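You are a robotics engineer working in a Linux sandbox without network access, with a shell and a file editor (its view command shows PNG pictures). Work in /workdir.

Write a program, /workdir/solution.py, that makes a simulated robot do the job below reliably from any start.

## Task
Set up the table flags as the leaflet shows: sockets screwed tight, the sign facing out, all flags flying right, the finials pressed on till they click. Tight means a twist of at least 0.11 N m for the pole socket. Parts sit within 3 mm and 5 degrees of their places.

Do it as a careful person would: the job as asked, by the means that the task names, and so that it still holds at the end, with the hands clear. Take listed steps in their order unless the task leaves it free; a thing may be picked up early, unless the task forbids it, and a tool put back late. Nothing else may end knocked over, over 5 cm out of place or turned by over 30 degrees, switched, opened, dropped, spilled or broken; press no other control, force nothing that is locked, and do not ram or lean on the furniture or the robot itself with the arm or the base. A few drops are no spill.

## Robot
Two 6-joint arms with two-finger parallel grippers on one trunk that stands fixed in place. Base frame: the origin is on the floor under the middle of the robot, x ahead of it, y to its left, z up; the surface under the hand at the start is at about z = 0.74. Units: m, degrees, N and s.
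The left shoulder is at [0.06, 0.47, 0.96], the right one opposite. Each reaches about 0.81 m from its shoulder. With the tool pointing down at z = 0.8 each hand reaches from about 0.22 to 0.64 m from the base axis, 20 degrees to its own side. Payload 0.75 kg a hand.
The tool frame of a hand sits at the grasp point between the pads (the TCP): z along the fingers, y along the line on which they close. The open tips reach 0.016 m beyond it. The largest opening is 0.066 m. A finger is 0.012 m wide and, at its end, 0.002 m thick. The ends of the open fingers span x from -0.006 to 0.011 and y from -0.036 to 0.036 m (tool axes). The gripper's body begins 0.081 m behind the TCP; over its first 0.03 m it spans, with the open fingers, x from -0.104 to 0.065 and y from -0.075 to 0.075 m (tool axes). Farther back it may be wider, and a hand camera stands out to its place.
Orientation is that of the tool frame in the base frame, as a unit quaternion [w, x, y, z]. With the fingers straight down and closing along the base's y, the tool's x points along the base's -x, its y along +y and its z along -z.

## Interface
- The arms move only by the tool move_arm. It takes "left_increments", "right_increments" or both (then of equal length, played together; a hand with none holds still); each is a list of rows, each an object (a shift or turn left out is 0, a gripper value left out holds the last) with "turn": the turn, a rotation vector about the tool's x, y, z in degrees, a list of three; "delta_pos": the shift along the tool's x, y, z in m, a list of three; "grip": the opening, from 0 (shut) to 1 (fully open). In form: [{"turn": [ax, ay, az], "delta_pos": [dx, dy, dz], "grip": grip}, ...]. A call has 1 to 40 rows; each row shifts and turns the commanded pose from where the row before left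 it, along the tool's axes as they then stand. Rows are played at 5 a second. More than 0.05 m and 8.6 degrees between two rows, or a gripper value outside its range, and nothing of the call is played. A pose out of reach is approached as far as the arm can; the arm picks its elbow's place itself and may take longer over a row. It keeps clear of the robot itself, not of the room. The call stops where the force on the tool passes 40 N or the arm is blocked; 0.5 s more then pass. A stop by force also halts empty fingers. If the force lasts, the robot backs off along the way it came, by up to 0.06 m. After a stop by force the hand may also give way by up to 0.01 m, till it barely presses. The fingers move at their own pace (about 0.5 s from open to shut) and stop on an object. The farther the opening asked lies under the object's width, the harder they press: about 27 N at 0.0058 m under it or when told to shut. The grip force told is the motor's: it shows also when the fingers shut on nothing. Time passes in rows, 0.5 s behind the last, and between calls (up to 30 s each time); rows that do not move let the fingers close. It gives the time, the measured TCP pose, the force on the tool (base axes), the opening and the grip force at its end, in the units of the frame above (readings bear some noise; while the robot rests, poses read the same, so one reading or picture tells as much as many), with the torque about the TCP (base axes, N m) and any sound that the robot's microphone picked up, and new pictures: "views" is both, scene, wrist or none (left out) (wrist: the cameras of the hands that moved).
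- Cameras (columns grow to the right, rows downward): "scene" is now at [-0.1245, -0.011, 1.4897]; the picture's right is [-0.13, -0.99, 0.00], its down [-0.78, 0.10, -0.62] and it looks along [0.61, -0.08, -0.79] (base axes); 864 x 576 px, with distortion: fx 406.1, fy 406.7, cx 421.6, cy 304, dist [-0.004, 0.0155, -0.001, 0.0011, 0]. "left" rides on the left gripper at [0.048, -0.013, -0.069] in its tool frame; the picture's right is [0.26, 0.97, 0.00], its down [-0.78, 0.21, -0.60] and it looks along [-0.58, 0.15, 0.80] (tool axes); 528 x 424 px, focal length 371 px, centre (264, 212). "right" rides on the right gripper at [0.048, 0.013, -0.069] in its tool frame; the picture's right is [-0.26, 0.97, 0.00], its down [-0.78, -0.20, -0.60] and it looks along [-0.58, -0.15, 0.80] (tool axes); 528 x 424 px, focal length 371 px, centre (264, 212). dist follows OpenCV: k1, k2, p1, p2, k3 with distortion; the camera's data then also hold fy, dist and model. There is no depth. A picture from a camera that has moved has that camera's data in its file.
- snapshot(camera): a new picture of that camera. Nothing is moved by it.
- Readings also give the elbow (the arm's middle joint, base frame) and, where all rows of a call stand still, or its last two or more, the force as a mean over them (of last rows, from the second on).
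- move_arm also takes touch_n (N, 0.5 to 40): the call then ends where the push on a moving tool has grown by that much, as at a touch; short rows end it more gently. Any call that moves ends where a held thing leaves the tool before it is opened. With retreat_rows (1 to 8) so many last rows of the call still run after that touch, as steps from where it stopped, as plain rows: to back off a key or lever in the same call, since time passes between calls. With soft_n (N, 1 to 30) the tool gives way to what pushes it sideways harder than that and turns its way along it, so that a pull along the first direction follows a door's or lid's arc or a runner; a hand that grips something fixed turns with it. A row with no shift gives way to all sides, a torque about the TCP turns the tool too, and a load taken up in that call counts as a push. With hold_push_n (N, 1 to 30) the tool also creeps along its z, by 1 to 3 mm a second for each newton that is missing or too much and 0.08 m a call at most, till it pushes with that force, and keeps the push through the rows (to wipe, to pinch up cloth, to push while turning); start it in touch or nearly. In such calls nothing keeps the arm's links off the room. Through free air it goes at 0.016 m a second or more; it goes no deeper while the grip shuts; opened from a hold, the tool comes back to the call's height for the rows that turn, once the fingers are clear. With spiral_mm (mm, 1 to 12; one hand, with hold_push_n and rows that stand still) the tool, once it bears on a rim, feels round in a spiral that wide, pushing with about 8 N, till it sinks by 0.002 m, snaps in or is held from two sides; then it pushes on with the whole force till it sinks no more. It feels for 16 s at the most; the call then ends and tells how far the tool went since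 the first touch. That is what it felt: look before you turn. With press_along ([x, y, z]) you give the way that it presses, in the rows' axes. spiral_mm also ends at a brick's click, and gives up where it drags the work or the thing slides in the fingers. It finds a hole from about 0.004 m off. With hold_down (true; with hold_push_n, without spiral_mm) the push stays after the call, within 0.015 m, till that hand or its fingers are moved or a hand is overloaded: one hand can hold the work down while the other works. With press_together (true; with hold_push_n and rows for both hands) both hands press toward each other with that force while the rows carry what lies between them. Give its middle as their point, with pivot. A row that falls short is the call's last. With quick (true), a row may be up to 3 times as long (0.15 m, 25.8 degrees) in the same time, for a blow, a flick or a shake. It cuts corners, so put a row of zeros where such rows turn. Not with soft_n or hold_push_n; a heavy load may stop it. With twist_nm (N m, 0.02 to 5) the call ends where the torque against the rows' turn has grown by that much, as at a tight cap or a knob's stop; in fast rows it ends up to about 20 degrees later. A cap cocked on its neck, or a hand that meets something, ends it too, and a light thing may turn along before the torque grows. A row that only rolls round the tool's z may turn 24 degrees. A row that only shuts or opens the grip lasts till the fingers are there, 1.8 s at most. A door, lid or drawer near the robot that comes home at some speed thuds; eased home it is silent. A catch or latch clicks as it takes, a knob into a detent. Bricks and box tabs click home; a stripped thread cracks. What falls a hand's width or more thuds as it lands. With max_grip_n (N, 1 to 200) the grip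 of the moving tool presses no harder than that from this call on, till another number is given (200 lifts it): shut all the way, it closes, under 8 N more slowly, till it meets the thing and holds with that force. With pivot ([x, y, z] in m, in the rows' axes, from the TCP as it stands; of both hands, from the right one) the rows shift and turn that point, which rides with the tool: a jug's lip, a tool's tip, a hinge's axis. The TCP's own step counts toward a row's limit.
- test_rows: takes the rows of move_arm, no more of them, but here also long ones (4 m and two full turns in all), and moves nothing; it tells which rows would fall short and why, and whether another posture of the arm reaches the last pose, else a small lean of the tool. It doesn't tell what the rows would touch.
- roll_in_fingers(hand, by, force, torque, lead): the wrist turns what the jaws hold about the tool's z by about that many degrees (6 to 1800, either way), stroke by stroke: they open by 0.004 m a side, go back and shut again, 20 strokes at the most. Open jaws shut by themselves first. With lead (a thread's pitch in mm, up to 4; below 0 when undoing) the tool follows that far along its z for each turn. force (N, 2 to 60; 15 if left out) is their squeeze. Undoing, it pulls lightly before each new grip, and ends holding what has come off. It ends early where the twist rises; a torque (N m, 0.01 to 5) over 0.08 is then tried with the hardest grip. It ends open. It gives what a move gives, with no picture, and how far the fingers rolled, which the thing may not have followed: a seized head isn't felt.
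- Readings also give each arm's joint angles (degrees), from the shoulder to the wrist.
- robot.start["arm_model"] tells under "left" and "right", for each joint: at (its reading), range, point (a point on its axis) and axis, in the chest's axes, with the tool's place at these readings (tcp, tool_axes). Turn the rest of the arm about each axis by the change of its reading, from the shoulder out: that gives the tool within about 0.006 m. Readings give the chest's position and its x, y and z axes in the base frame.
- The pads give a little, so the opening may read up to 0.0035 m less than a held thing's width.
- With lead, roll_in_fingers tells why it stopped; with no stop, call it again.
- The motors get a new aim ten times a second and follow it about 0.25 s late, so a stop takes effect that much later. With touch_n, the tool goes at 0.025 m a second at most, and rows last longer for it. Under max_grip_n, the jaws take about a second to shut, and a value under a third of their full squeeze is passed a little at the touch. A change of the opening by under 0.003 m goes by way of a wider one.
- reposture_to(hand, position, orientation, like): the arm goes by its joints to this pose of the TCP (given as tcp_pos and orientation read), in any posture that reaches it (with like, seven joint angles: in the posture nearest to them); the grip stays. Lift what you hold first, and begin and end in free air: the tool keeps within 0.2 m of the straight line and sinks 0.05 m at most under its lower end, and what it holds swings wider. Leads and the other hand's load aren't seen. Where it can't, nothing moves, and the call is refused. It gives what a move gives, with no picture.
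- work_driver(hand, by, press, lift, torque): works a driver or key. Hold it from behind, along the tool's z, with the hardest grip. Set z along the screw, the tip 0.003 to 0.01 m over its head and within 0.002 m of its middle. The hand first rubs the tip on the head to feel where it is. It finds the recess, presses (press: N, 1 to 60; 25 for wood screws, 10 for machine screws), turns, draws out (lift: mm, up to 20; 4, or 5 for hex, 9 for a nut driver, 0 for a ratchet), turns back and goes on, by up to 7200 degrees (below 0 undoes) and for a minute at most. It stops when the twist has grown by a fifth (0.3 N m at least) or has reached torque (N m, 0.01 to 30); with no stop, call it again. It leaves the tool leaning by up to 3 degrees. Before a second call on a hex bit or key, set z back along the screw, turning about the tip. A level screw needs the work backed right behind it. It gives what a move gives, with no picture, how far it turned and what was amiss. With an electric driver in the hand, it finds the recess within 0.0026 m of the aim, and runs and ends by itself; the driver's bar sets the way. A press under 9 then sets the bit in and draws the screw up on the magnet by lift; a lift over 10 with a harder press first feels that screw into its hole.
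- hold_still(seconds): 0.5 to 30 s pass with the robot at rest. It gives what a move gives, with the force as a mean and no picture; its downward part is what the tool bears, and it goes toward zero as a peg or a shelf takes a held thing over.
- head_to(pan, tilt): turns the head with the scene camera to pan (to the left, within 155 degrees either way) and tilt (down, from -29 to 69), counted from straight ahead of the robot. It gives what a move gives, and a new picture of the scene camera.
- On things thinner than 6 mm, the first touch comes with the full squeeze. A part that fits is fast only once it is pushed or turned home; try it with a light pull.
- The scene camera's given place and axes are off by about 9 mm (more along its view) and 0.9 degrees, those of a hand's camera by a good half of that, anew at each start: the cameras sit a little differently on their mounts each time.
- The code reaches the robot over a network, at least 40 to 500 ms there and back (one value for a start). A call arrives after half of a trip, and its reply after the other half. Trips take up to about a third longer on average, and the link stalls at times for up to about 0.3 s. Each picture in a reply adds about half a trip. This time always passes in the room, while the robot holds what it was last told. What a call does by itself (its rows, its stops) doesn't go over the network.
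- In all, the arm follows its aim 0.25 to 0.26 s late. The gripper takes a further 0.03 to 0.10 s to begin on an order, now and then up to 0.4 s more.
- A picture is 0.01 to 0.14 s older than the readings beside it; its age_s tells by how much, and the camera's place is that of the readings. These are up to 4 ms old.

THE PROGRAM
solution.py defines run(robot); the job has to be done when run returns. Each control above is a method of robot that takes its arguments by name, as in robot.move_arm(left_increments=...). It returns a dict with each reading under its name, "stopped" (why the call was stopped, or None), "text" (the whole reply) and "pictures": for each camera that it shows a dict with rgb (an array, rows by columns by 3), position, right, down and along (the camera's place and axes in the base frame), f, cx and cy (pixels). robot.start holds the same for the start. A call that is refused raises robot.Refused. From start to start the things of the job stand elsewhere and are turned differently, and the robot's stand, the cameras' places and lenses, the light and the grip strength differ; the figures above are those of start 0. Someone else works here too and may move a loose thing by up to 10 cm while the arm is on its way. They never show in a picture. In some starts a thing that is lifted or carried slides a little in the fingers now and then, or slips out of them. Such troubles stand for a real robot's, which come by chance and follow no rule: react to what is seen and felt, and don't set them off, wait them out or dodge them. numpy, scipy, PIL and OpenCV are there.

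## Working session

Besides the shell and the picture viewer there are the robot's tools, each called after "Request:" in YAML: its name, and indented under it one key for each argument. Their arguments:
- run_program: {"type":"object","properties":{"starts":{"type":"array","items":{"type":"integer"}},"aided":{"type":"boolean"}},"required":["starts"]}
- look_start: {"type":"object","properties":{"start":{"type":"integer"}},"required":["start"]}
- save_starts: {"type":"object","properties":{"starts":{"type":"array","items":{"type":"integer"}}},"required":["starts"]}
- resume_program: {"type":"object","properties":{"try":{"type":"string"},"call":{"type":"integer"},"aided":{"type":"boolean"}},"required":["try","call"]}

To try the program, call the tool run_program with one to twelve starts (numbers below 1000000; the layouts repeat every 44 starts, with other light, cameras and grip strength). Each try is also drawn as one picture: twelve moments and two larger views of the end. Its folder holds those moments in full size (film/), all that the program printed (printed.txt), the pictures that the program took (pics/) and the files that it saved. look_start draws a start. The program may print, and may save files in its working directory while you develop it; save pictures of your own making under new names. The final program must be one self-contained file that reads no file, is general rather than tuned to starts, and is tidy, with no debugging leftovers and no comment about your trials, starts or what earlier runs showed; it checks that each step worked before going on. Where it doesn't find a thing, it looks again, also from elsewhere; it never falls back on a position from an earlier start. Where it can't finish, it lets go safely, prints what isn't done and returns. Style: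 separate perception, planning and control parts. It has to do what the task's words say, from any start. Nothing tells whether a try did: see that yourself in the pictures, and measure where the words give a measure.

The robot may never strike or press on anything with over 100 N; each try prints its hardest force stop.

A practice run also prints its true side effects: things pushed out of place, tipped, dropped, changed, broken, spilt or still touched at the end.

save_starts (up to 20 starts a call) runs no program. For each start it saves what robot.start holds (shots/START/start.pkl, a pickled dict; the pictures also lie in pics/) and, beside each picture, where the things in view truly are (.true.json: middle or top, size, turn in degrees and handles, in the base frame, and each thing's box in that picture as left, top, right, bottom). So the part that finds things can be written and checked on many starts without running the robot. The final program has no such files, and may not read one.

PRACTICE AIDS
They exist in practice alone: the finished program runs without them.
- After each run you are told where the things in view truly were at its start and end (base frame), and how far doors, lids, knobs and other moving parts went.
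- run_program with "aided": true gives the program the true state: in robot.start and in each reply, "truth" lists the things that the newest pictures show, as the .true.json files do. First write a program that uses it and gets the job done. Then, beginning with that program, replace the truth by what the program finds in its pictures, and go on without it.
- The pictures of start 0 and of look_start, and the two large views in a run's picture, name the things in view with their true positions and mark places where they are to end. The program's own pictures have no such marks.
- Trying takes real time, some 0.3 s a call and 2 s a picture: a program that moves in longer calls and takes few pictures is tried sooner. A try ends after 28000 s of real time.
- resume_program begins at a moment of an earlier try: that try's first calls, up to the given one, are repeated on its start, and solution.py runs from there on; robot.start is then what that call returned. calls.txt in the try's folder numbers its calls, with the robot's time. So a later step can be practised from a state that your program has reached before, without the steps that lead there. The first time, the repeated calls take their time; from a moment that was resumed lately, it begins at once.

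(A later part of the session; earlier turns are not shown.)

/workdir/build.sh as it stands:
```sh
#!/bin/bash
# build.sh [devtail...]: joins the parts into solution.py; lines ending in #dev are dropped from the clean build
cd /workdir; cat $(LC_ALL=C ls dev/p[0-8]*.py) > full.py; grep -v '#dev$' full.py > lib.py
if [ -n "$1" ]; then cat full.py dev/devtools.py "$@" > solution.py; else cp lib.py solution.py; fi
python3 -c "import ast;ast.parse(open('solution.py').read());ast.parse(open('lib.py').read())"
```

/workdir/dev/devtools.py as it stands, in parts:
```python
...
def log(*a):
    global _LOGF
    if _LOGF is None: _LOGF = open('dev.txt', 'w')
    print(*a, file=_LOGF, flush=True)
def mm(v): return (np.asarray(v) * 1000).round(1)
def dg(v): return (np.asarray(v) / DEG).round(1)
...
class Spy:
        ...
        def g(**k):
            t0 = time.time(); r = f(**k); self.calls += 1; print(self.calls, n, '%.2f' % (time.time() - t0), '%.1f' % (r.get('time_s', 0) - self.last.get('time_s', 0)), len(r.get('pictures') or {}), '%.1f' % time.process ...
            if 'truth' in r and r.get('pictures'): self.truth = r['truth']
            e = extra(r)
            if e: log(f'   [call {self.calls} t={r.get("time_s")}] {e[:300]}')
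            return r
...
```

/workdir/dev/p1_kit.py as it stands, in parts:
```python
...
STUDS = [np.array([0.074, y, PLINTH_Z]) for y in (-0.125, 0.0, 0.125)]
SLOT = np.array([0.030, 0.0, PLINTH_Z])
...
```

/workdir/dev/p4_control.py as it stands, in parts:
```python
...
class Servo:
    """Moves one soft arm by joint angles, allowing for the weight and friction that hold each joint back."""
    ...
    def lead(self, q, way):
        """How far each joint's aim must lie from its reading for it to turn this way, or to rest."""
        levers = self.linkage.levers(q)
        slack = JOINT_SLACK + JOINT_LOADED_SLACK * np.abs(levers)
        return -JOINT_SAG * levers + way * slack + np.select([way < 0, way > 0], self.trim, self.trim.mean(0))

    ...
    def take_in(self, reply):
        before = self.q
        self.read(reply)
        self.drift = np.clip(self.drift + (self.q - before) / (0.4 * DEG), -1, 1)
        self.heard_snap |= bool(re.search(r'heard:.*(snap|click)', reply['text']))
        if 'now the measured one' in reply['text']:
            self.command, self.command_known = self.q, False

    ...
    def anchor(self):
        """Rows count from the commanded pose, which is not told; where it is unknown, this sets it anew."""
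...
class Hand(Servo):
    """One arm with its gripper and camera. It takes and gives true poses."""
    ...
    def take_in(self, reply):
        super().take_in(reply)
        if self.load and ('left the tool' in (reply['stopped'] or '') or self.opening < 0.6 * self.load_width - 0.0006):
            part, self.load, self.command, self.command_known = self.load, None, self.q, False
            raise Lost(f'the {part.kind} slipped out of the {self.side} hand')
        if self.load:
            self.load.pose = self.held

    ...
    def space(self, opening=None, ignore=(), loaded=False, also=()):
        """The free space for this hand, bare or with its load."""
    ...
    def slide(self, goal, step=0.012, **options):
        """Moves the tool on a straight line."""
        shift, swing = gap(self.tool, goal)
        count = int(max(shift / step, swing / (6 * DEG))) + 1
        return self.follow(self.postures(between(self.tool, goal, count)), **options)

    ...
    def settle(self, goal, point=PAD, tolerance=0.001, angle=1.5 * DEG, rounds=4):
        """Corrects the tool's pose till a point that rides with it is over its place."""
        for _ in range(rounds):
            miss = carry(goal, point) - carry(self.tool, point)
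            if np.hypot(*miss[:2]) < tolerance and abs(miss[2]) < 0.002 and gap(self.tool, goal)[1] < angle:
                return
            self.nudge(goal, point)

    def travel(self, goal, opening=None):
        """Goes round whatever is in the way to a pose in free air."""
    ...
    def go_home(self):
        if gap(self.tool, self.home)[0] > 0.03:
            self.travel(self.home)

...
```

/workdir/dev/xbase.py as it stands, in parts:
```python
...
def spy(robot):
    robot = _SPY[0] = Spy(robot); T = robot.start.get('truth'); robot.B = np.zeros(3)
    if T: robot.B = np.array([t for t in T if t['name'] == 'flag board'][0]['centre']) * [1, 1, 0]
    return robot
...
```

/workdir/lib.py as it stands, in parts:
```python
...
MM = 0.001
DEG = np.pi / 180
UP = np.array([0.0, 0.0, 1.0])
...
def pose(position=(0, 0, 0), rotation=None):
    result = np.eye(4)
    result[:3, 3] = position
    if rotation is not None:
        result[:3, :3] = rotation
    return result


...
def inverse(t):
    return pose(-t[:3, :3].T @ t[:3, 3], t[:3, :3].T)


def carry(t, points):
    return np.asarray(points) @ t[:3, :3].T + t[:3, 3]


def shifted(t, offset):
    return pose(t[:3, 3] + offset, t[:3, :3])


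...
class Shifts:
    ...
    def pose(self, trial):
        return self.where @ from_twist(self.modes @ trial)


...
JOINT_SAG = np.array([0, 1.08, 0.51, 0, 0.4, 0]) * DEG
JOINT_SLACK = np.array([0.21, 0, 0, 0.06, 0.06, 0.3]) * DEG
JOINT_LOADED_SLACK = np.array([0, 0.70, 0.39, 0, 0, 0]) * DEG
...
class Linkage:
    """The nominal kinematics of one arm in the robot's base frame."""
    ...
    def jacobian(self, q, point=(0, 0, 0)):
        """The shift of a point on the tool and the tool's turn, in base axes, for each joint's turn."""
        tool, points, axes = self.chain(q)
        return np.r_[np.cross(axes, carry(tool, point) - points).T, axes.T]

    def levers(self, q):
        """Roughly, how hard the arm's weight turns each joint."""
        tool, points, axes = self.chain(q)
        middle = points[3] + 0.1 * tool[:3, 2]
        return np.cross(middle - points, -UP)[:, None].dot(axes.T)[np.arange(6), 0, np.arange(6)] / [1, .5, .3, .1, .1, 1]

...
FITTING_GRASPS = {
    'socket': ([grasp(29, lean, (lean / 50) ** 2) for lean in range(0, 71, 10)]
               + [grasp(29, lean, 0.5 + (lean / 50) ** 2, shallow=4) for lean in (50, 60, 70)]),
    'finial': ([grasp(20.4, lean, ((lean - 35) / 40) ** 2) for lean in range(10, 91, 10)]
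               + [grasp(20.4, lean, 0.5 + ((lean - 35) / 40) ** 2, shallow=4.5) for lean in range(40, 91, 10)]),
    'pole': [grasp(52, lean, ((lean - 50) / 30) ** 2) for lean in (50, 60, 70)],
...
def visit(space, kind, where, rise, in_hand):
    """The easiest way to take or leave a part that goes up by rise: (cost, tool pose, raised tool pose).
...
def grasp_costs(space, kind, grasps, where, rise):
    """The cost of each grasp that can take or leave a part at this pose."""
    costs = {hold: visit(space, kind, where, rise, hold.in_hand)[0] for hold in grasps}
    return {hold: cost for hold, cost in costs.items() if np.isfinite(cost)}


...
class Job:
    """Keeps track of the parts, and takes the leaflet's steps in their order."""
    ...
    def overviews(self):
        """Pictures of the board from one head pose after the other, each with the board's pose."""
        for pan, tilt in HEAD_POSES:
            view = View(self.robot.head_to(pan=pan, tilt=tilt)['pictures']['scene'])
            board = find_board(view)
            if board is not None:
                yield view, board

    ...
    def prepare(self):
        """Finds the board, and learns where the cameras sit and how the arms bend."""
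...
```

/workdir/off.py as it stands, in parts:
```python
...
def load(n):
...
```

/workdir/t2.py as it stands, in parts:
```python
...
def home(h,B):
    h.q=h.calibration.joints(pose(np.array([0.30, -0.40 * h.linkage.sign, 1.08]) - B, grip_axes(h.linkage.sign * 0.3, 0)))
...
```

```bash
cd /workdir
cat >> dev/xbase.py <<'E'
_PLAYF = open('plays.pkl', 'wb')
_play = Servo.play
def play(h, aims=(), opening=None, **o):
    q0, c0 = h.q, h.command
    try: return _play(h, aims, opening, **o)
    finally:
        pickle.dump(dict(call=h.robot.calls, side=h.side, q0=q0, c0=c0, aims=np.array(aims), q=h.q, force=h.force, torque=np.array(h.reply[h.side + '_ft_torque']), trim=h.trim, stopped=h.reply['stopped'], tag=TAG[0], want=getattr(h, 'want', None), load=bool(getattr(h, 'load', None))), _PLAYF); _PLAYF.flush(); h.want = None
Servo.play = play
_follow = Servo.follow
def follow(h, path, bend=0.0, free=True, exact=False, **o):
    h.want = (path[-1], bend, free, exact); return _follow(h, path, bend, free, exact, **o)
Servo.follow = follow
TAG = ['']
E
cat > dev/x11.py <<'E'
def run(robot):
    job = Job(spy(robot)); job.prepare(); rng = np.random.default_rng(1)
    for h, kind, seat in ((job.hands[0], 'socket', pose(STUDS[2] + 0.05 * UP)), (job.hands[1], 'sign', pose(SLOT + 0.05 * UP)), (job.hands[1], 'finial', pose(STUDS[0] + 0.19 * UP))):
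        sp = h.space(0.03, ignore=[h.other]); costs = grasp_costs(sp, kind, FITTING_GRASPS[kind], seat, 0.02)
        hold = min(costs, key=lambda g: costs[g] + g.cost); tool = visit(sp, kind, seat, 0.02, hold.in_hand)[1]
        TAG[0] = 'go'; h.other.go_home(); h.travel(tool, 0.03)
        c = h.q + h.lead(h.q, np.zeros(6)); TAG[0] = 'stair ' + kind
        for d in np.r_[np.arange(0, 1.6, 0.3), np.arange(1.35, -1.6, -0.15), np.arange(-1.35, 1.3, 0.15)]:
            a = c + d * DEG * np.array([0.6, 1, -1, 0.6, 0.6, 0.6])
            h.play([a + np.array([0, 0, 0, 0, 0, 1.2 * DEG]), a])
        TAG[0] = 'nudge ' + kind
        for k in range(8):
            goal = shifted(tool, rng.uniform(-3, 3, 3) * MM); n = job.robot.calls
            h.settle(goal, hold.in_hand[:3, 3], 0.0006, rounds=5)
            log(kind, 'settle', job.robot.calls - n, mm(carry(goal, hold.in_hand[:3, 3]) - carry(h.tool, hold.in_hand[:3, 3])))
E
./build.sh dev/xbase.py dev/x11.py
```

```text
(no output)
```

Request:
run_program:
  starts: [6,14,8,11]
  aided: true

```text
start 6: the program ran to its end; ended at 275 s after 245 calls; force stops 0; side effects: none; picture: runs/029_start6/film.png
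truly, at the start (base frame, m): flag pole middle [0.588, 0.18, 0.839], turned -90.0 degrees; teal flag middle [0.438, -0.367, 0.784], turned -90.0 degrees; flag pole middle [0.588, 0.242, 0.839], turned -90.0 degrees; orange flag middle [0.588, -0.368, 0.784], turned -90.0 degrees; flag pole middle [0.588, 0.304, 0.839], turned -90.0 degrees; purple flag middle [0.513, -0.368, 0.784], turned -90.0 degrees; welcome sign middle [0.403, -0.13, 0.766], turned -90.0 degrees; pole socket middle [0.461, 0.188, 0.77], turned 39.0 degrees; ball finial middle [0.33, 0.169, 0.763], turned 132.0 degrees; pole socket middle [0.503, 0.263, 0.77], turned 42.0 degrees; ball finial middle [0.443, 0.232, 0.763], turned -23.0 degrees; pole socket middle [0.519, 0.317, 0.77], turned -113.0 degrees; ball finial middle [0.434, 0.29, 0.763], turned 32.0 degrees; flag board middle [0.488, -0.05, 0.759], turned -90.0 degrees; flag plinth middle [0.548, -0.05, 0.765], turned -90.0 degrees
truly, at the end (base frame, m): flag pole middle [0.588, 0.18, 0.839], turned -90.0 degrees; teal flag middle [0.438, -0.367, 0.784], turned -90.0 degrees; flag pole middle [0.588, 0.242, 0.839], turned -90.0 degrees; orange flag middle [0.588, -0.368, 0.784], turned -90.0 degrees; flag pole middle [0.588, 0.304, 0.839], turned -90.0 degrees; purple flag middle [0.513, -0.368, 0.784], turned -90.0 degrees; welcome sign middle [0.403, -0.13, 0.766], turned -90.0 degrees; pole socket middle [0.461, 0.188, 0.77], turned 39.0 degrees; ball finial middle [0.33, 0.169, 0.763], turned 132.0 degrees; pole socket middle [0.503, 0.263, 0.77], turned 42.0 degrees; ball finial middle [0.443, 0.232, 0.763], turned -23.0 degrees; pole socket middle [0.519, 0.317, 0.77], turned -113.0 degrees; ball finial middle [0.434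, 0.29, 0.763], turned 32.0 degrees; flag plinth middle [0.548, -0.05, 0.765], turned -90.0 degrees; flag board middle [0.488, -0.05, 0.759], turned -90.0 degrees; flag leaflet middle [0.813, -0.055, 0.873], turned -88.0 degrees

start 14: the program ran to its end; ended at 308 s after 243 calls; force stops 0; side effects: none; picture: runs/029_start14/film.png
truly, at the start (base frame, m): flag pole middle [0.588, 0.23, 0.839], turned -90.0 degrees; teal flag middle [0.438, -0.317, 0.784], turned -90.0 degrees; flag pole middle [0.588, 0.292, 0.839], turned -90.0 degrees; orange flag middle [0.588, -0.317, 0.784], turned -90.0 degrees; flag pole middle [0.588, 0.354, 0.839], turned -90.0 degrees; purple flag middle [0.513, -0.317, 0.784], turned -90.0 degrees; welcome sign middle [0.403, -0.08, 0.766], turned -90.0 degrees; pole socket middle [0.536, 0.233, 0.77], turned -148.0 degrees; ball finial middle [0.421, 0.27, 0.763], turned -90.0 degrees; pole socket middle [0.554, 0.301, 0.77], turned -178.0 degrees; ball finial middle [0.357, 0.306, 0.763], turned -103.0 degrees; pole socket middle [0.541, 0.391, 0.77], turned 48.0 degrees; ball finial middle [0.367, 0.369, 0.763], turned -75.0 degrees; flag board middle [0.488, 0.0, 0.759], turned -90.0 degrees; flag plinth middle [0.548, 0.0, 0.765], turned -90.0 degrees
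truly, at the end (base frame, m): flag pole middle [0.588, 0.23, 0.839], turned -90.0 degrees; teal flag middle [0.438, -0.317, 0.784], turned -90.0 degrees; flag pole middle [0.588, 0.292, 0.839], turned -90.0 degrees; orange flag middle [0.588, -0.317, 0.784], turned -90.0 degrees; flag pole middle [0.588, 0.354, 0.839], turned -90.0 degrees; purple flag middle [0.513, -0.317, 0.784], turned -90.0 degrees; welcome sign middle [0.403, -0.08, 0.766], turned -90.0 degrees; pole socket middle [0.536, 0.233, 0.77], turned -148.0 degrees; ball finial middle [0.421, 0.27, 0.763], turned -90.0 degrees; pole socket middle [0.554, 0.301, 0.77], turned -178.0 degrees; ball finial middle [0.357, 0.306, 0.763], turned -103.0 degrees; pole socket middle [0.541, 0.391, 0.77], turned 48.0 degrees; ball finial middle [0.367, 0.369, 0.763], turned -75.0 degrees; flag plinth middle [0.548, 0.0, 0.765], turned -90.0 degrees; flag board middle [0.488, 0.0, 0.759], turned -90.0 degrees; flag leaflet middle [0.797, 0.019, 0.873], turned -100.0 degrees

start 8: the program ran to its end; ended at 324 s after 254 calls; force stops 0; side effects: none; picture: runs/029_start8/film.png
truly, at the start (base frame, m): flag pole middle [0.638, 0.18, 0.839], turned -90.0 degrees; teal flag middle [0.488, -0.367, 0.784], turned -90.0 degrees; flag pole middle [0.638, 0.242, 0.839], turned -90.0 degrees; orange flag middle [0.638, -0.368, 0.784], turned -90.0 degrees; flag pole middle [0.638, 0.304, 0.839], turned -90.0 degrees; purple flag middle [0.563, -0.368, 0.784], turned -90.0 degrees; welcome sign middle [0.453, -0.13, 0.766], turned -90.0 degrees; pole socket middle [0.572, 0.159, 0.77], turned 84.0 degrees; ball finial middle [0.404, 0.183, 0.763], turned 113.0 degrees; pole socket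 middle [0.512, 0.234, 0.77], turned -36.0 degrees; ball finial middle [0.414, 0.267, 0.763], turned -156.0 degrees; pole socket middle [0.563, 0.285, 0.77], turned -105.0 degrees; ball finial middle [0.485, 0.373, 0.751], turned 17.0 degrees; flag board middle [0.538, -0.05, 0.759], turned -90.0 degrees; flag plinth middle [0.598, -0.05, 0.765], turned -90.0 degrees
truly, at the end (base frame, m): flag pole middle [0.638, 0.18, 0.839], turned -90.0 degrees; teal flag middle [0.488, -0.367, 0.784], turned -90.0 degrees; flag pole middle [0.638, 0.242, 0.839], turned -90.0 degrees; orange flag middle [0.638, -0.368, 0.784], turned -90.0 degrees; flag pole middle [0.638, 0.304, 0.839], turned -90.0 degrees; purple flag middle [0.563, -0.368, 0.784], turned -90.0 degrees; welcome sign middle [0.453, -0.13, 0.766], turned -90.0 degrees; pole socket middle [0.572, 0.159, 0.77], turned 84.0 degrees; ball finial middle [0.404, 0.183, 0.763], turned 113.0 degrees; pole socket middle [0.512, 0.234, 0.77], turned -36.0 degrees; ball finial middle [0.414, 0.267, 0.763], turned -156.0 degrees; pole socket middle [0.563, 0.285, 0.77], turned -105.0 degrees; ball finial middle [0.485, 0.373, 0.751], turned 17.0 degrees; flag plinth middle [0.598, -0.05, 0.765], turned -90.0 degrees; flag board middle [0.538, -0.05, 0.759], turned -90.0 degrees; flag leaflet middle [0.865, -0.041, 0.873], turned -79.0 degrees

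start 11: the program ran to its end; ended at 290 s after 255 calls; force stops 0; side effects: none; picture: runs/029_start11/film.png
truly, at the start (base frame, m): flag pole middle [0.538, 0.08, 0.839], turned -90.0 degrees; teal flag middle [0.388, -0.467, 0.784], turned -90.0 degrees; flag pole middle [0.538, 0.142, 0.839], turned -90.0 degrees; orange flag middle [0.538, -0.467, 0.784], turned -90.0 degrees; flag pole middle [0.538, 0.204, 0.839], turned -90.0 degrees; purple flag middle [0.463, -0.467, 0.784], turned -90.0 degrees; welcome sign middle [0.353, -0.23, 0.766], turned -90.0 degrees; pole socket middle [0.491, 0.113, 0.77], turned -32.0 degrees; ball finial middle [0.422, 0.064, 0.763], turned -79.0 degrees; pole socket middle [0.497, 0.168, 0.77], turned -126.0 degrees; ball finial middle [0.412, 0.128, 0.763], turned 92.0 degrees; pole socket middle [0.537, 0.256, 0.77], turned 94.0 degrees; ball finial middle [0.518, 0.325, 0.754], turned -179.0 degrees; flag board middle [0.438, -0.15, 0.759], turned -90.0 degrees; flag plinth middle [0.498, -0.15, 0.765], turned -90.0 degrees
truly, at the end (base frame, m): flag pole middle [0.538, 0.08, 0.839], turned -90.0 degrees; teal flag middle [0.388, -0.467, 0.784], turned -90.0 degrees; flag pole middle [0.538, 0.142, 0.839], turned -90.0 degrees; orange flag middle [0.538, -0.467, 0.784], turned -90.0 degrees; flag pole middle [0.538, 0.204, 0.839], turned -90.0 degrees; purple flag middle [0.463, -0.467, 0.784], turned -90.0 degrees; welcome sign middle [0.353, -0.23, 0.766], turned -90.0 degrees; pole socket middle [0.491, 0.113, 0.77], turned -32.0 degrees; ball finial middle [0.422, 0.064, 0.763], turned -79.0 degrees; pole socket middle [0.497, 0.168, 0.77], turned -126.0 degrees; ball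 finial middle [0.412, 0.128, 0.763], turned 92.0 degrees; pole socket middle [0.537, 0.256, 0.77], turned 94.0 degrees; ball finial middle [0.518, 0.325, 0.754], turned -179.0 degrees; flag plinth middle [0.498, -0.15, 0.765], turned -90.0 degrees; flag board middle [0.438, -0.15, 0.759], turned -90.0 degrees; flag leaflet middle [0.727, -0.103, 0.873], turned -86.0 degrees
```

```bash
cd /workdir; cat >> off.py <<'E'
def plays(run):
    f=open(f'/workdir/runs/{run}/plays.pkl','rb'); out=[]
    while True:
        try: out.append(pickle.load(f))
        except EOFError: return out
E
python3 -c "import matplotlib" 2>&1; for s in 6 14 8 11; do echo $s $(grep settle runs/029_start$s/dev.txt | awk '{printf "%s%s ", substr($1,1,2),$3}'); done
cat > t.py <<'E'
from off import *
W=150
rows=[]
for s in (6,14,8,11):
  P=plays(f'029_start{s}')
  for kind in ('socket','sign','finial'):
    S=[p for p in P if p['tag']=='stair '+kind]; lk=Linkage(S[0]['side'])
    A=np.array([p['aims'][-1] for p in S])/DEG; Q=np.array([p['q'] for p in S])/DEG
    lev=lk.levers(S[0]['q']); sag=JOINT_SAG*lev/DEG; sl=(JOINT_SLACK+JOINT_LOADED_SLACK*abs(lev))/DEG
    row=[]
    for j in range(6):
        im=np.full((W,W,3),255,np.uint8); a=A[:,j]-A[0,j]; e=A[:,j]-Q[:,j]+sag[j]
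        f=lambda x,y:(int(W/2+x*45),int(W/2-y*45))
        for y in (-sl[j],sl[j]): cv2.line(im,f(-2,y),f(2,y),(0,200,0))
        for y in (-1,0,1): cv2.line(im,f(-2,y),f(2,y),(200,200,200))
        for k in range(len(a)-1): cv2.line(im,f(a[k],e[k]),f(a[k+1],e[k+1]),(255,0,0) if k<5 else (0,0,255),1,cv2.LINE_AA)
        cv2.putText(im,f'{s}{kind[:2]} j{j} {Q[0,j]:.0f}',(2,12),0,.4,(0,0,0)); im[:,-1]=0; im[-1]=0; row.append(im)
    rows.append(np.hstack(row))
cv2.imwrite('v/a.png',np.hstack([np.vstack(rows[:6]),np.vstack(rows[6:])]))
E
python3 t.py
```

```text
Traceback (most recent call last):
  File "<string>", line 1, in <module>
    import matplotlib
ModuleNotFoundError: No module named 'matplotlib'
6 so5 so5 so2 so5 so3 so2 so1 so2 si3 si5 si5 si1 si3 si1 si4 si5 fi5 fi1 fi4 fi4 fi3 fi5 fi1 fi2
14 so4 so4 so5 so2 so1 so4 so2 so3 si3 si3 si2 si4 si5 si0 si5 si2 fi2 fi4 fi3 fi2 fi3 fi4 fi5 fi4
8 so5 so3 so5 so3 so3 so2 so5 so5 si5 si2 si4 si5 si3 si2 si5 si5 fi2 fi5 fi5 fi1 fi3 fi1 fi2 fi5
11 so5 so3 so3 so1 so5 so1 so5 so5 si5 si4 si5 si2 si2 si5 si5 si1 fi2 fi5 fi1 fi5 fi5 fi5 fi2 fi5
```

View /workdir/v/a.png

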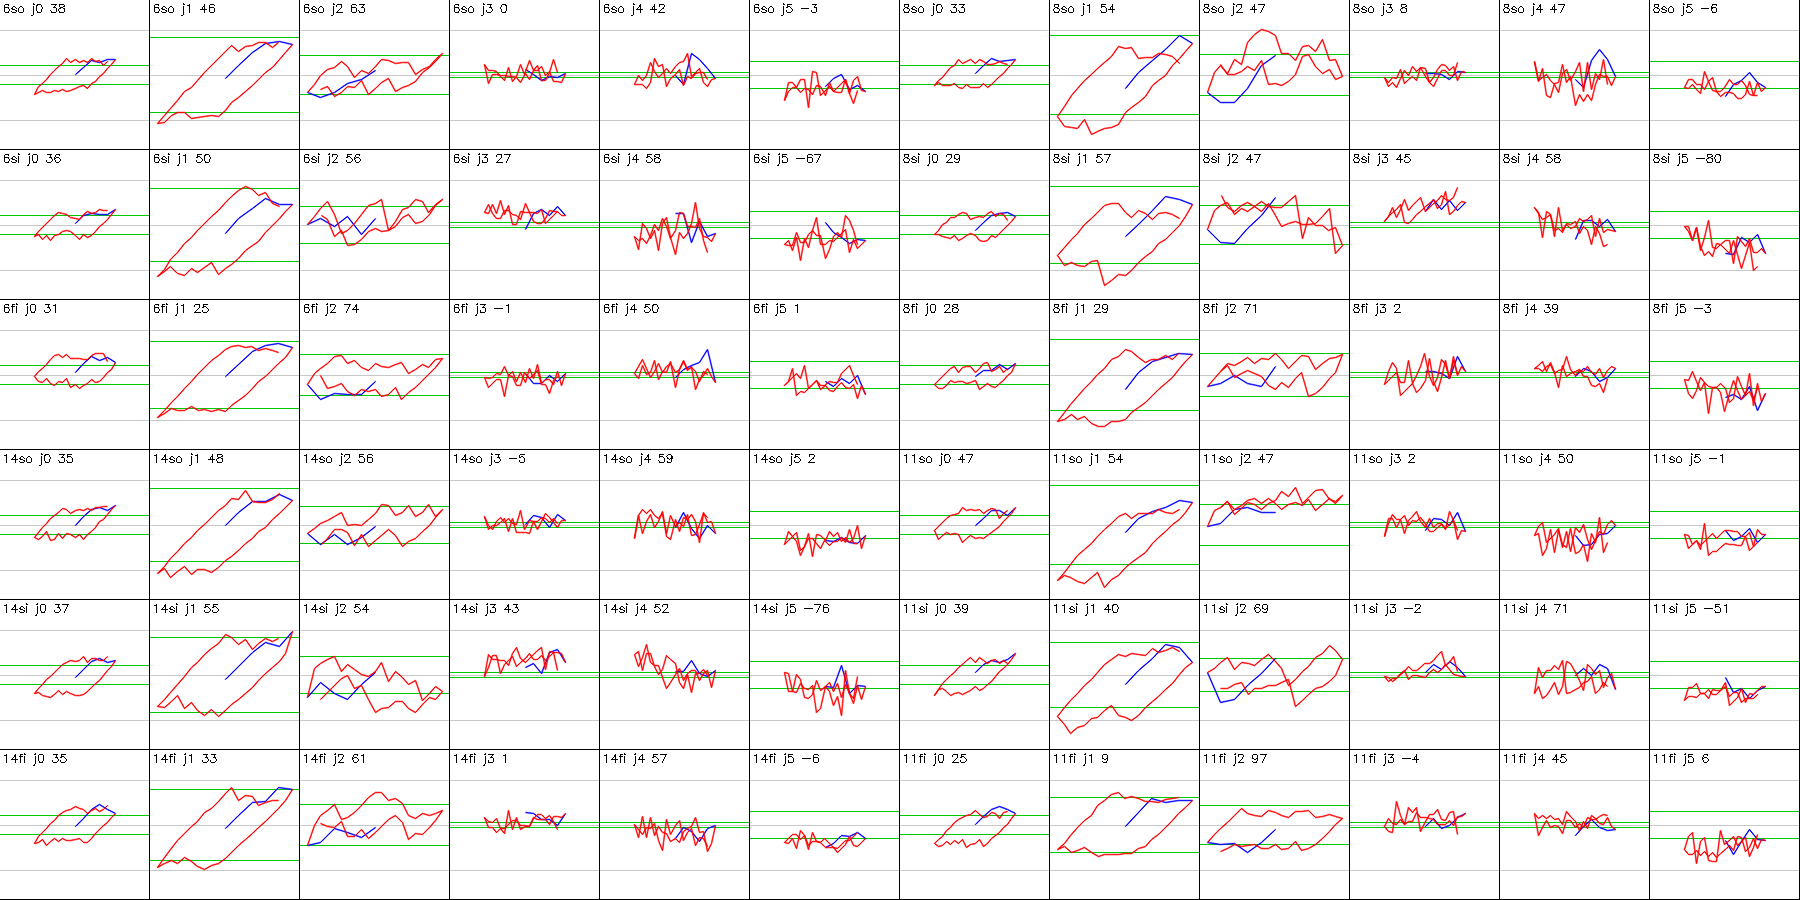

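```bash
cd /workdir; cat > t.py <<'E'
from off import *
D=np.r_[np.arange(0, 1.6, 0.3), np.arange(1.35, -1.6, -0.15), np.arange(-1.35, 1.3, 0.15)]
X=[];Y=[];AC=[]
for s in (6,14,8,11):
  P=plays(f'029_start{s}')
  for kind in ('socket','sign','finial'):
    S=[p for p in P if p['tag']=='stair '+kind]; lk=Linkage(S[0]['side'])
    E=np.array([p['aims'][-1]-p['q'] for p in S])/DEG; E-=E.mean(0)
    for i in range(7,26):
        for k in range(26,len(D)):
            if abs(D[i]-D[k])<1e-6: X.append(E[i]);Y.append(E[k])
    AC.append([[np.corrcoef(E[l:,j],E[:-l,j])[0,1] for j in range(6)] for l in (1,2,3)])
    if s==6 and kind!='sign':
        print(E.std(0)); print(np.corrcoef(np.diff(E,axis=0).T))
X,Y=np.array(X),np.array(Y)
print([round(np.corrcoef(X[:,j],Y[:,j])[0,1],2) for j in range(6)]); print(np.mean(AC,0))
S=[p for p in plays('029_start6') if p['tag']=='stair socket']; lk=Linkage('left')
for p in S[5:28]:
    tau=lk.jacobian(p['q']).T@np.r_[p['force'],p['torque']]
    print((p['aims'][-1]-p['q'])/DEG, tau.round(2))
E
python3 t.py
```

```text
[0.283 0.635 0.264 0.13  0.198 0.166]
[[ 1.     0.649 -0.292 -0.382 -0.085  0.24 ]
 [ 0.649  1.    -0.645 -0.047  0.188  0.121]
 [-0.292 -0.645  1.     0.056 -0.49  -0.071]
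 [-0.382 -0.047  0.056  1.    -0.072 -0.711]
 [-0.085  0.188 -0.49  -0.072  1.     0.033]
 [ 0.24   0.121 -0.071 -0.711  0.033  1.   ]]
[0.26  0.575 0.298 0.143 0.169 0.165]
[[ 1.     0.435 -0.443 -0.344  0.04   0.204]
 [ 0.435  1.    -0.495  0.004  0.232  0.081]
 [-0.443 -0.495  1.     0.074 -0.547 -0.122]
 [-0.344  0.004  0.074  1.     0.057 -0.618]
 [ 0.04   0.232 -0.547  0.057  1.     0.134]
 [ 0.204  0.081 -0.122 -0.618  0.134  1.   ]]
[np.float64(0.29), np.float64(0.5), np.float64(0.07), np.float64(0.05), np.float64(-0.04), np.float64(0.02)]
[[0.942 0.969 0.774 0.203 0.214 0.159]
 [0.873 0.911 0.599 0.122 0.133 0.075]
 [0.79  0.832 0.468 0.064 0.081 0.089]]
[ 0.335 -0.603 -0.963  0.036 -0.273 -0.356] [-0.42  0.32  2.99 -0.06  2.15  0.06]
[ 0.236 -0.763 -0.766 -0.156 -0.301 -0.346] [-0.94 -0.25  1.37 -0.09  1.06  0.12]
[ 0.151 -0.935 -0.566 -0.145 -0.446 -0.036] [ 0.14 -0.54  0.18  0.06  0.37  0.06]
[ 0.035 -1.097 -0.44  -0.14  -0.351 -0.126] [-0.09 -0.26  0.17  0.02  0.22  0.06]
[-0.038 -1.217 -0.404  0.073 -0.061 -0.416] [ 0.14 -1.23 -2.26  0.1  -1.3   0.05]
[-0.14  -1.376 -0.255 -0.019 -0.149 -0.106] [ 0.28 -0.95 -2.    0.11 -1.24  0.06]
[-0.199 -1.517 -0.379  0.197 -0.222 -0.396] [ 0.07  0.25 -0.28  0.06 -0.36  0.06]
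[-0.291 -1.641 -0.622  0.106  0.286 -0.386] [ 0.4   0.11 -2.54  0.1  -1.88  0.04]
[-0.237 -1.784 -0.471  0.105  0.094 -0.376] [ 0.07 -0.57 -2.96  0.18 -2.07  0.15]
[-0.26  -1.876 -0.53  -0.092  0.08  -0.166] [ 0.25 -0.22 -2.97  0.05 -2.11  0.01]
[-0.291 -2.056 -0.377  0.03   0.001 -0.456] [ 0.25  0.47 -1.67  0.09 -1.46  0.05]
[-0.349 -2.195 -0.227 -0.174 -0.162 -0.246] [-0.02  0.62 -2.72  0.01 -2.25  0.05]
[-0.364 -2.181 -0.253 -0.048 -0.053 -0.236] [ 0.01  0.16 -3.2   0.13 -2.41  0.13]
[-0.333 -2.201 -0.303 -0.034 -0.152 -0.426] [ 0.51  0.83 -2.21  0.11 -1.97  0.01]
[-0.36  -2.22  -0.295 -0.032 -0.253 -0.316] [ 0.8   0.6  -2.92  0.3  -2.3   0.11]
[-0.352 -2.234 -0.295 -0.022 -0.116 -0.306] [ 0.73 -0.33 -3.65  0.3  -2.58  0.13]
[-0.384 -2.103 -0.556 -0.021  0.091 -0.396] [ 0.73  0.45 -2.97  0.28 -2.28  0.11]
[-0.396 -2.114 -0.436  0.005 -0.203 -0.286] [ 0.11  0.2  -2.98  0.16 -2.23  0.13]
[-0.346 -2.179 -0.379  0.003 -0.313 -0.176] [-0.07  1.36 -1.25  0.13 -1.33  0.14]
[-0.382 -2.323 -0.229 -0.197 -0.205 -0.166] [ 0.69  1.   -1.42  0.26 -1.4   0.12]
[-0.428 -2.354 -0.085  0.222 -0.405 -0.556] [ 1.01  0.7  -2.24  0.23 -1.88  0.05]
[-0.266 -2.182 -0.261  0.107 -0.412 -0.366] [ 0.37  0.7  -1.47  0.1  -1.35  0.05]
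[-0.178 -2.029 -0.394  0.096 -0.41  -0.276] [-0.06  1.07 -0.21  0.03 -0.53  0.03]
```

```bash
cd /workdir; cat > dev/x12.py <<'E'
def repost(h, aim):
    tool = h.linkage.tool(aim)
    h.take_in(h.robot.reposture_to(hand=h.side, position=tool[:3, 3].tolist(), like=np.insert(aim / DEG, 2, 0).tolist(), orientation=np.roll(Rotation.from_matrix(tool[:3, :3]).as_quat(), 1).tolist()))
    h.command = aim
def run(robot):
    job = Job(spy(robot)); board = next(job.overviews())[1]
    left, right = job.hands = [Hand(job.robot, side, inverse(board), job.parts) for side in ('left', 'right')]
    left.other, right.other = right, left
    for hand in job.hands:
        hand.anchor(); hand.slide(shifted(hand.tool, max(0, hand.home[2, 3] - hand.tool[2, 3]) * UP), step=0.03)
    h, kind, seat = left, 'socket', pose(STUDS[2] + 0.07 * UP)
    sp = h.space(0.03, ignore=[h.other]); costs = grasp_costs(sp, kind, FITTING_GRASPS[kind], seat, 0.02)
    hold = min(costs, key=lambda g: costs[g] + g.cost); tool = visit(sp, kind, seat, 0.02, hold.in_hand)[1]
    h.other.go_home(); h.travel(tool, 0.03)
    q0 = h.q; c = h.q + h.lead(h.q, np.zeros(6)); R = np.eye(6)[5] * 1.2 * DEG; P = np.eye(6)[4] * DEG
    def rep(tag): log(tag, '%.1f' % h.reply['time_s'], dg(np.delete(h.reply['left_joint angles'], 2) * DEG), ((h.q - q0) / DEG).round(2), np.array(h.reply['left_tcp_pos']) * 1000)
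    for k in range(8): h.play([c + R, c]); rep('A')
    for k in range(4): h.play([]); rep('B')
    for k in range(6): h.play([c + R, c, c, c]); rep('C')
    for k in range(16): h.play([c + 0.07 * k * P]); rep('D %.2f' % (0.07 * k))
    for k in range(16, 0, -1): h.play([c + 0.07 * k * P + R, c + 0.07 * k * P]); rep('E %.2f' % (0.07 * k))
    for k in list(range(14)) + list(range(14, 0, -1)): repost(h, c + 0.07 * k * P); rep('G %.2f' % (0.07 * k))
    for k in range(4): repost(h, c); rep('H')
E
./build.sh dev/xbase.py dev/x12.py
```

```text
(no output)
```

Request:
run_program:
  starts: [6]
  aided: true

```text
start 6: the program ran to its end; ended at 82 s after 89 calls; force stops 0; side effects: none; picture: runs/030_start6/film.png
truly, at the start (base frame, m): flag pole middle [0.588, 0.18, 0.839], turned -90.0 degrees; teal flag middle [0.438, -0.367, 0.784], turned -90.0 degrees; flag pole middle [0.588, 0.242, 0.839], turned -90.0 degrees; orange flag middle [0.588, -0.368, 0.784], turned -90.0 degrees; flag pole middle [0.588, 0.304, 0.839], turned -90.0 degrees; purple flag middle [0.513, -0.368, 0.784], turned -90.0 degrees; welcome sign middle [0.403, -0.13, 0.766], turned -90.0 degrees; pole socket middle [0.461, 0.188, 0.77], turned 39.0 degrees; ball finial middle [0.33, 0.169, 0.763], turned 132.0 degrees; pole socket middle [0.503, 0.263, 0.77], turned 42.0 degrees; ball finial middle [0.443, 0.232, 0.763], turned -23.0 degrees; pole socket middle [0.519, 0.317, 0.77], turned -113.0 degrees; ball finial middle [0.434, 0.29, 0.763], turned 32.0 degrees; flag board middle [0.488, -0.05, 0.759], turned -90.0 degrees; flag plinth middle [0.548, -0.05, 0.765], turned -90.0 degrees
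truly, at the end (base frame, m): flag pole middle [0.588, 0.18, 0.839], turned -90.0 degrees; teal flag middle [0.438, -0.367, 0.784], turned -90.0 degrees; flag pole middle [0.588, 0.242, 0.839], turned -90.0 degrees; orange flag middle [0.588, -0.368, 0.784], turned -90.0 degrees; flag pole middle [0.588, 0.304, 0.839], turned -90.0 degrees; purple flag middle [0.513, -0.368, 0.784], turned -90.0 degrees; welcome sign middle [0.403, -0.13, 0.766], turned -90.0 degrees; pole socket middle [0.461, 0.188, 0.77], turned 39.0 degrees; ball finial middle [0.33, 0.169, 0.763], turned 132.0 degrees; pole socket middle [0.503, 0.263, 0.77], turned 42.0 degrees; ball finial middle [0.443, 0.232, 0.763], turned -23.0 degrees; pole socket middle [0.519, 0.317, 0.77], turned -113.0 degrees; ball finial middle [0.434, 0.29, 0.763], turned 32.0 degrees; flag plinth middle [0.548, -0.05, 0.765], turned -90.0 degrees; flag board middle [0.488, -0.05, 0.759], turned -90.0 degrees; flag leaflet middle [0.813, -0.055, 0.873], turned -88.0 degrees
```

```bash
cd /workdir; d=$(ls -d runs/030*); cut -c1-150 $d/dev.txt | tr -s ' '
```

```text
A 12.0 [36.8 44.4 62.1 2.1 43.9 -3.7] [ 0.01 0.06 -0.13 -0.1 -0.01 0.5 ] [568.3 82.8 874.2]
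A 12.9 [36.8 44.4 62.1 2.2 43.9 -4. ] [ 0.02 0.05 -0.13 0. -0.01 0.2 ] [568.1 82.5 874.3]
A 13.9 [36.8 44.4 62.1 2.1 44.1 -3.8] [ 0.02 0.01 -0.06 -0.1 0.26 0.4 ] [567.4 83.3 873.9]
A 14.8 [36.8 44.4 62.1 2.2 44.1 -4. ] [ 0.01 0. -0.08 0. 0.25 0.2 ] [567.4 83.1 874.1]
A 16.0 [36.8 44.4 62.1 2.1 43.8 -4.2] [ 0.02 0.05 -0.13 -0.1 -0.11 0. ] [568.5 82.5 874.5]
A 17.0 [36.8 44.4 62.1 1.9 44.2 -3.7] [ 0.02 0.05 -0.13 -0.3 0.29 0.5 ] [567.8 83.6 873.8]
A 17.9 [36.8 44.4 62.1 2.2 44.1 -4. ] [ 0.01 0.05 -0.16 0. 0.17 0.2 ] [567.8 82.8 874.2]
A 19.0 [36.8 44.4 62.1 2.2 44.1 -3.8] [ 0. 0.04 -0.13 0. 0.2 0.4 ] [567.7 83. 874.1]
B 19.8 [36.8 44.4 62.1 2.2 44.3 -3.9] [ 0. 0.04 -0.16 0. 0.37 0.3 ] [567.4 83.2 874. ]
B 20.5 [36.8 44.4 62. 2.2 44.3 -3.9] [-0. 0.06 -0.21 -0. 0.41 0.3 ] [567.5 83.2 874.1]
B 21.3 [36.8 44.4 62. 2.2 44.3 -3.9] [-0.01 0.06 -0.22 -0. 0.4 0.3 ] [567.6 83.2 874.2]
B 22.1 [36.8 44.4 62. 2.2 44.3 -3.9] [ 0. 0.05 -0.23 0. 0.39 0.3 ] [567.6 83.1 874.3]
C 23.4 [36.8 44.4 62. 2.1 44. -4.1] [ 0.02 0.05 -0.24 -0.1 0.09 0.1 ] [568.4 82.6 874.9]
C 24.8 [36.8 44.4 62. 2.1 43.8 -3.8] [ 0. 0.03 -0.2 -0.1 -0.08 0.4 ] [568.8 82.5 875.2]
C 26.1 [36.8 44.3 62. 2. 44. -3.8] [ 0.02 0.04 -0.22 -0.2 0.08 0.4 ] [568.5 82.8 874.9]
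C 27.5 [36.8 44.3 62.1 2.2 43.8 -4.1] [ 0.01 0. -0.13 0. -0.13 0.1 ] [568.5 82.3 875.1]
C 28.9 [36.8 44.3 62.2 2.1 43.6 -4. ] [ 0.02 0.01 -0.03 -0.1 -0.32 0.2 ] [568.7 82.4 874.6]
C 30.2 [36.8 44.3 62.2 2. 43.8 -4. ] [ 0.01 -0. -0.03 -0.2 -0.12 0.2 ] [568.4 83. 874.4]
D 0.00 31.0 [36.8 44.3 62.2 2. 43.8 -4. ] [ 0.01 -0.01 -0.03 -0.2 -0.12 0.2 ] [568.4 83. 874.5]
D 0.07 31.7 [36.8 44.3 62.2 2. 43.8 -4. ] [ 0.01 -0.01 -0.03 -0.2 -0.12 0.2 ] [568.4 83. 874.5]
D 0.14 32.5 [36.8 44.3 62.2 2. 43.8 -4. ] [ 0.01 -0.01 -0.03 -0.2 -0.12 0.2 ] [568.4 83. 874.5]
D 0.21 33.3 [36.8 44.3 62.2 2. 43.8 -4. ] [ 0.01 -0.01 -0.03 -0.2 -0.12 0.2 ] [568.4 83. 874.5]
D 0.28 34.0 [36.8 44.3 62.2 2.1 44.4 -4. ] [ 0.01 -0.02 0.01 -0.1 0.51 0.2 ] [566.6 84. 873.3]
D 0.35 34.8 [36.8 44.3 62.2 2.1 44.7 -4. ] [ 0.02 -0.02 -0.05 -0.1 0.77 0.2 ] [566.1 84.2 873.2]
D 0.42 35.5 [36.8 44.3 62.1 2.1 44.7 -4. ] [ 0.02 0.01 -0.11 -0.1 0.79 0.2 ] [566.2 84.1 873.3]
D 0.49 36.3 [36.8 44.3 62.1 2.1 44.5 -4. ] [ 0.03 -0.02 -0.08 -0.09 0.63 0.2 ] [566.5 83.8 873.7]
D 0.56 37.1 [36.8 44.3 62.1 2.2 44.5 -4. ] [ 0.01 -0.02 -0.08 0. 0.63 0.2 ] [566.5 83.8 873.7]
D 0.63 37.8 [36.8 44.3 62.2 2.2 44.5 -4. ] [ 0. -0.03 -0.05 0. 0.57 0.2 ] [566.6 83.8 873.7]
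D 0.70 38.6 [36.8 44.3 62.2 2.2 44.5 -4. ] [ 0. -0.03 -0.05 0. 0.57 0.2 ] [566.6 83.8 873.7]
D 0.77 39.4 [36.8 44.3 62.2 2.2 44.4 -4. ] [-0. -0.06 -0.02 -0. 0.5 0.2 ] [566.7 83.8 873.9]
D 0.84 40.1 [36.8 44.3 62.2 2.2 44.4 -4. ] [-0. -0.06 0. -0. 0.52 0.2 ] [566.6 83.9 873.8]
D 0.91 40.9 [36.8 44.3 62.2 2.1 44.4 -4. ] [ 0. -0.07 0.02 -0.1 0.54 0.2 ] [566.6 84.1 873.7]
D 0.98 41.7 [36.8 44.3 62.2 2.1 44.4 -4. ] [ 0. -0.07 0.02 -0.1 0.54 0.2 ] [566.6 84.1 873.7]
D 1.05 42.4 [36.8 44.3 62.2 2.3 45.2 -4. ] [ 0.01 -0.02 -0.04 0.1 1.27 0.2 ] [564.6 84.8 872.4]
E 1.12 43.4 [36.8 44.3 62.2 1.9 45.3 -4. ] [ 0. -0.06 -0.03 -0.3 1.4 0.2 ] [564.9 85.9 872.5]
E 1.05 44.4 [36.8 44.3 62.1 2.3 45.1 -4.3] [ 0.01 -0.02 -0.09 0.1 1.22 -0.1 ] [564.9 84.6 872.8]
E 0.98 45.4 [36.8 44.3 62.1 2.4 44.7 -4.4] [-0.01 -0.02 -0.15 0.2 0.77 -0.2 ] [566.2 83.6 873.9]
E 0.91 46.4 [36.8 44.3 62.1 2.5 45.2 -4.5] [ 0. -0.06 -0.12 0.3 1.31 -0.3 ] [564.6 84.3 873.3]
E 0.84 47.3 [36.8 44.3 62.1 2.3 44.9 -4.4] [-0.01 -0.04 -0.12 0.1 1. -0.2 ] [565.7 84.3 873.5]
E 0.77 48.3 [36.8 44.3 62.1 2.2 45. -4.3] [-0.01 -0.04 -0.13 -0. 1.09 -0.1 ] [565.7 84.6 873.5]
E 0.70 49.4 [36.8 44.3 62.1 2.3 45. -4. ] [-0.03 -0.04 -0.15 0.09 1.07 0.2 ] [565.8 84.5 873.7]
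E 0.63 50.3 [36.8 44.3 62.1 2.3 44.4 -4.2] [-0.03 -0.04 -0.15 0.09 0.47 0. ] [567.3 83.5 874.6]
E 0.56 51.3 [36.8 44.3 62.1 2.3 44.8 -4.1] [-0.01 -0.02 -0.17 0.1 0.86 0.1 ] [566.2 83.9 873.9]
E 0.49 52.2 [36.8 44.3 62.1 1.9 44.7 -3.9] [-0.02 -0.02 -0.15 -0.3 0.77 0.3 ] [567. 84.7 873.9]
E 0.42 53.2 [36.8 44.3 62.1 2.4 44.5 -4.4] [-0.02 -0.05 -0.12 0.2 0.6 -0.2 ] [566.7 83.5 874.4]
E 0.35 54.2 [36.8 44.3 62.1 2.2 44.3 -4. ] [-0.03 -0.03 -0.13 -0.01 0.39 0.2 ] [567.6 83.6 874.6]
E 0.28 55.1 [36.8 44.3 62.1 2.3 44.1 -4.3] [-0.03 -0.06 -0.13 0.09 0.2 -0.1 ] [567.9 83. 875.2]
E 0.21 56.1 [36.8 44.3 62.1 2.3 44.2 -4. ] [-0.03 -0.06 -0.12 0.09 0.3 0.2 ] [567.6 83.2 875. ]
E 0.14 57.1 [36.8 44.3 62.1 2.6 44.4 -4.6] [-0.03 -0.06 -0.11 0.39 0.51 -0.4 ] [566.6 83. 874.6]
E 0.07 58.0 [36.8 44.3 62.1 2.3 44. -4.3] [-0.03 -0.07 -0.12 0.09 0.11 -0.1 ] [568.1 82.9 875.4]
G 0.00 58.8 [36.8 44.3 62.1 2.3 44.2 -4.3] [-0.03 -0.06 -0.15 0.09 0.28 -0.1 ] [567.8 83.1 875.2]
G 0.07 59.5 [36.8 44.3 62. 2.3 44.2 -4.3] [-0.03 -0.06 -0.17 0.09 0.34 -0.1 ] [567.7 83.2 875.2]
G 0.14 60.3 [36.8 44.3 62. 2.3 44.2 -4.3] [-0.04 -0.06 -0.18 0.09 0.34 -0.1 ] [567.8 83.2 875.3]
G 0.21 61.1 [36.8 44.3 62. 2.3 44.2 -4.3] [-0.04 -0.06 -0.18 0.09 0.34 -0.1 ] [567.8 83.2 875.3]
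G 0.28 61.9 [36.8 44.3 62. 2.3 44. -4.4] [-0.03 -0.05 -0.18 0.09 0.13 -0.2 ] [568.3 82.8 875.6]
G 0.35 62.6 [36.8 44.3 62. 2.3 44. -4.4] [-0.04 -0.06 -0.16 0.09 0.15 -0.2 ] [568.2 82.9 875.5]
G 0.42 63.4 [36.8 44.3 62.1 2.3 44. -4.4] [-0.04 -0.06 -0.13 0.09 0.1 -0.2 ] [568.2 82.9 875.4]
G 0.49 64.1 [36.8 44.3 62.1 2.3 44. -4.4] [-0.04 -0.06 -0.1 0.09 0.12 -0.2 ] [568.1 83.1 875.1]
G 0.56 64.9 [36.8 44.3 62.1 2.5 44.4 -4.4] [-0.05 -0.06 -0.06 0.29 0.55 -0.2 ] [566.6 83.6 874.1]
G 0.63 65.7 [36.8 44.3 62.1 2.4 44.4 -4.4] [-0.04 -0.06 -0.05 0.19 0.56 -0.2 ] [566.7 83.8 874.1]
G 0.70 66.4 [36.8 44.3 62.1 2.3 44.5 -4.4] [-0.04 -0.05 -0.08 0.09 0.63 -0.2 ] [566.7 84. 874. ]
G 0.77 67.2 [36.8 44.3 62.1 2.3 44.5 -4.4] [-0.05 -0.05 -0.07 0.09 0.64 -0.2 ] [566.7 84.1 874. ]
G 0.84 67.9 [36.8 44.3 62.1 2.3 44.5 -4.4] [-0.05 -0.05 -0.07 0.09 0.64 -0.2 ] [566.7 84.1 874. ]
G 0.91 68.7 [36.8 44.2 62.3 2.3 44.3 -4.4] [-0.04 -0.08 0.12 0.09 0.41 -0.2 ] [566.6 84.2 873.4]
G 0.98 69.5 [36.8 44.2 62.3 2.3 44.3 -4.4] [-0.05 -0.09 0.14 0.09 0.43 -0.2 ] [566.5 84.3 873.3]
G 0.91 70.2 [36.8 44.2 62.4 2.3 44.3 -4.4] [-0.05 -0.09 0.18 0.09 0.38 -0.2 ] [566.5 84.3 873.2]
G 0.84 71.0 [36.8 44.2 62.4 2.3 44.3 -4.4] [-0.05 -0.09 0.18 0.09 0.38 -0.2 ] [566.5 84.3 873.2]
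G 0.77 71.8 [36.8 44.2 62.4 2.3 44.3 -4.4] [-0.05 -0.09 0.18 0.09 0.38 -0.2 ] [566.5 84.3 873.2]
G 0.70 72.5 [36.8 44.2 62.4 2.3 44.5 -4.4] [-0.05 -0.09 0.14 0.09 0.55 -0.2 ] [566.2 84.5 873.1]
G 0.63 73.3 [36.8 44.2 62.3 2.3 44.5 -4.4] [-0.05 -0.08 0.13 0.09 0.61 -0.2 ] [566.1 84.6 873. ]
G 0.56 74.0 [36.8 44.2 62.3 2.3 44.5 -4.4] [-0.05 -0.09 0.13 0.09 0.62 -0.2 ] [566.1 84.6 873.1]
G 0.49 74.8 [36.8 44.2 62.3 2.3 44.5 -4.4] [-0.05 -0.09 0.12 0.09 0.61 -0.2 ] [566.2 84.6 873.2]
G 0.42 75.6 [36.8 44.2 62.3 2.2 44.7 -4.4] [-0.03 -0.07 0.06 -0.01 0.76 -0.2 ] [566. 84.7 873.1]
G 0.35 76.3 [36.8 44.2 62.3 2.2 44.3 -4.4] [-0.03 -0.08 0.07 -0.01 0.37 -0.2 ] [566.9 84. 873.8]
G 0.28 77.1 [36.8 44.2 62.3 2.2 44.3 -4.4] [-0.02 -0.07 0.05 -0. 0.35 -0.2 ] [567. 83.9 873.8]
G 0.21 77.9 [36.8 44.2 62.3 2.2 44.3 -4.4] [-0.02 -0.08 0.05 -0. 0.35 -0.2 ] [567. 83.9 873.9]
G 0.14 78.6 [36.8 44.2 62.2 2.2 44.3 -4.4] [-0.03 -0.05 0. -0.01 0.39 -0.2 ] [567.1 83.9 873.9]
G 0.07 79.4 [36.8 44.2 62.2 2.2 44.3 -4.4] [-0.02 -0.06 -0.01 -0. 0.38 -0.2 ] [567.1 83.8 874.1]
H 80.1 [36.8 44.2 62.2 2.2 43.8 -4.4] [-0.03 -0.04 -0.04 -0.01 -0.15 -0.2 ] [568.6 82.9 875. ]
H 80.9 [36.8 44.2 62.2 2.2 43.7 -4.4] [-0.03 -0.06 0.01 -0.01 -0.21 -0.2 ] [568.6 82.9 875. ]
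H 81.7 [36.8 44.2 62.2 2.2 43.7 -4.4] [-0.03 -0.06 0.01 -0.01 -0.21 -0.2 ] [568.6 82.9 875. ]
H 82.4 [36.8 44.2 62.2 2.2 43.7 -4.4] [-0.03 -0.06 0.01 -0.01 -0.21 -0.2 ] [568.6 82.9 875. ]
```

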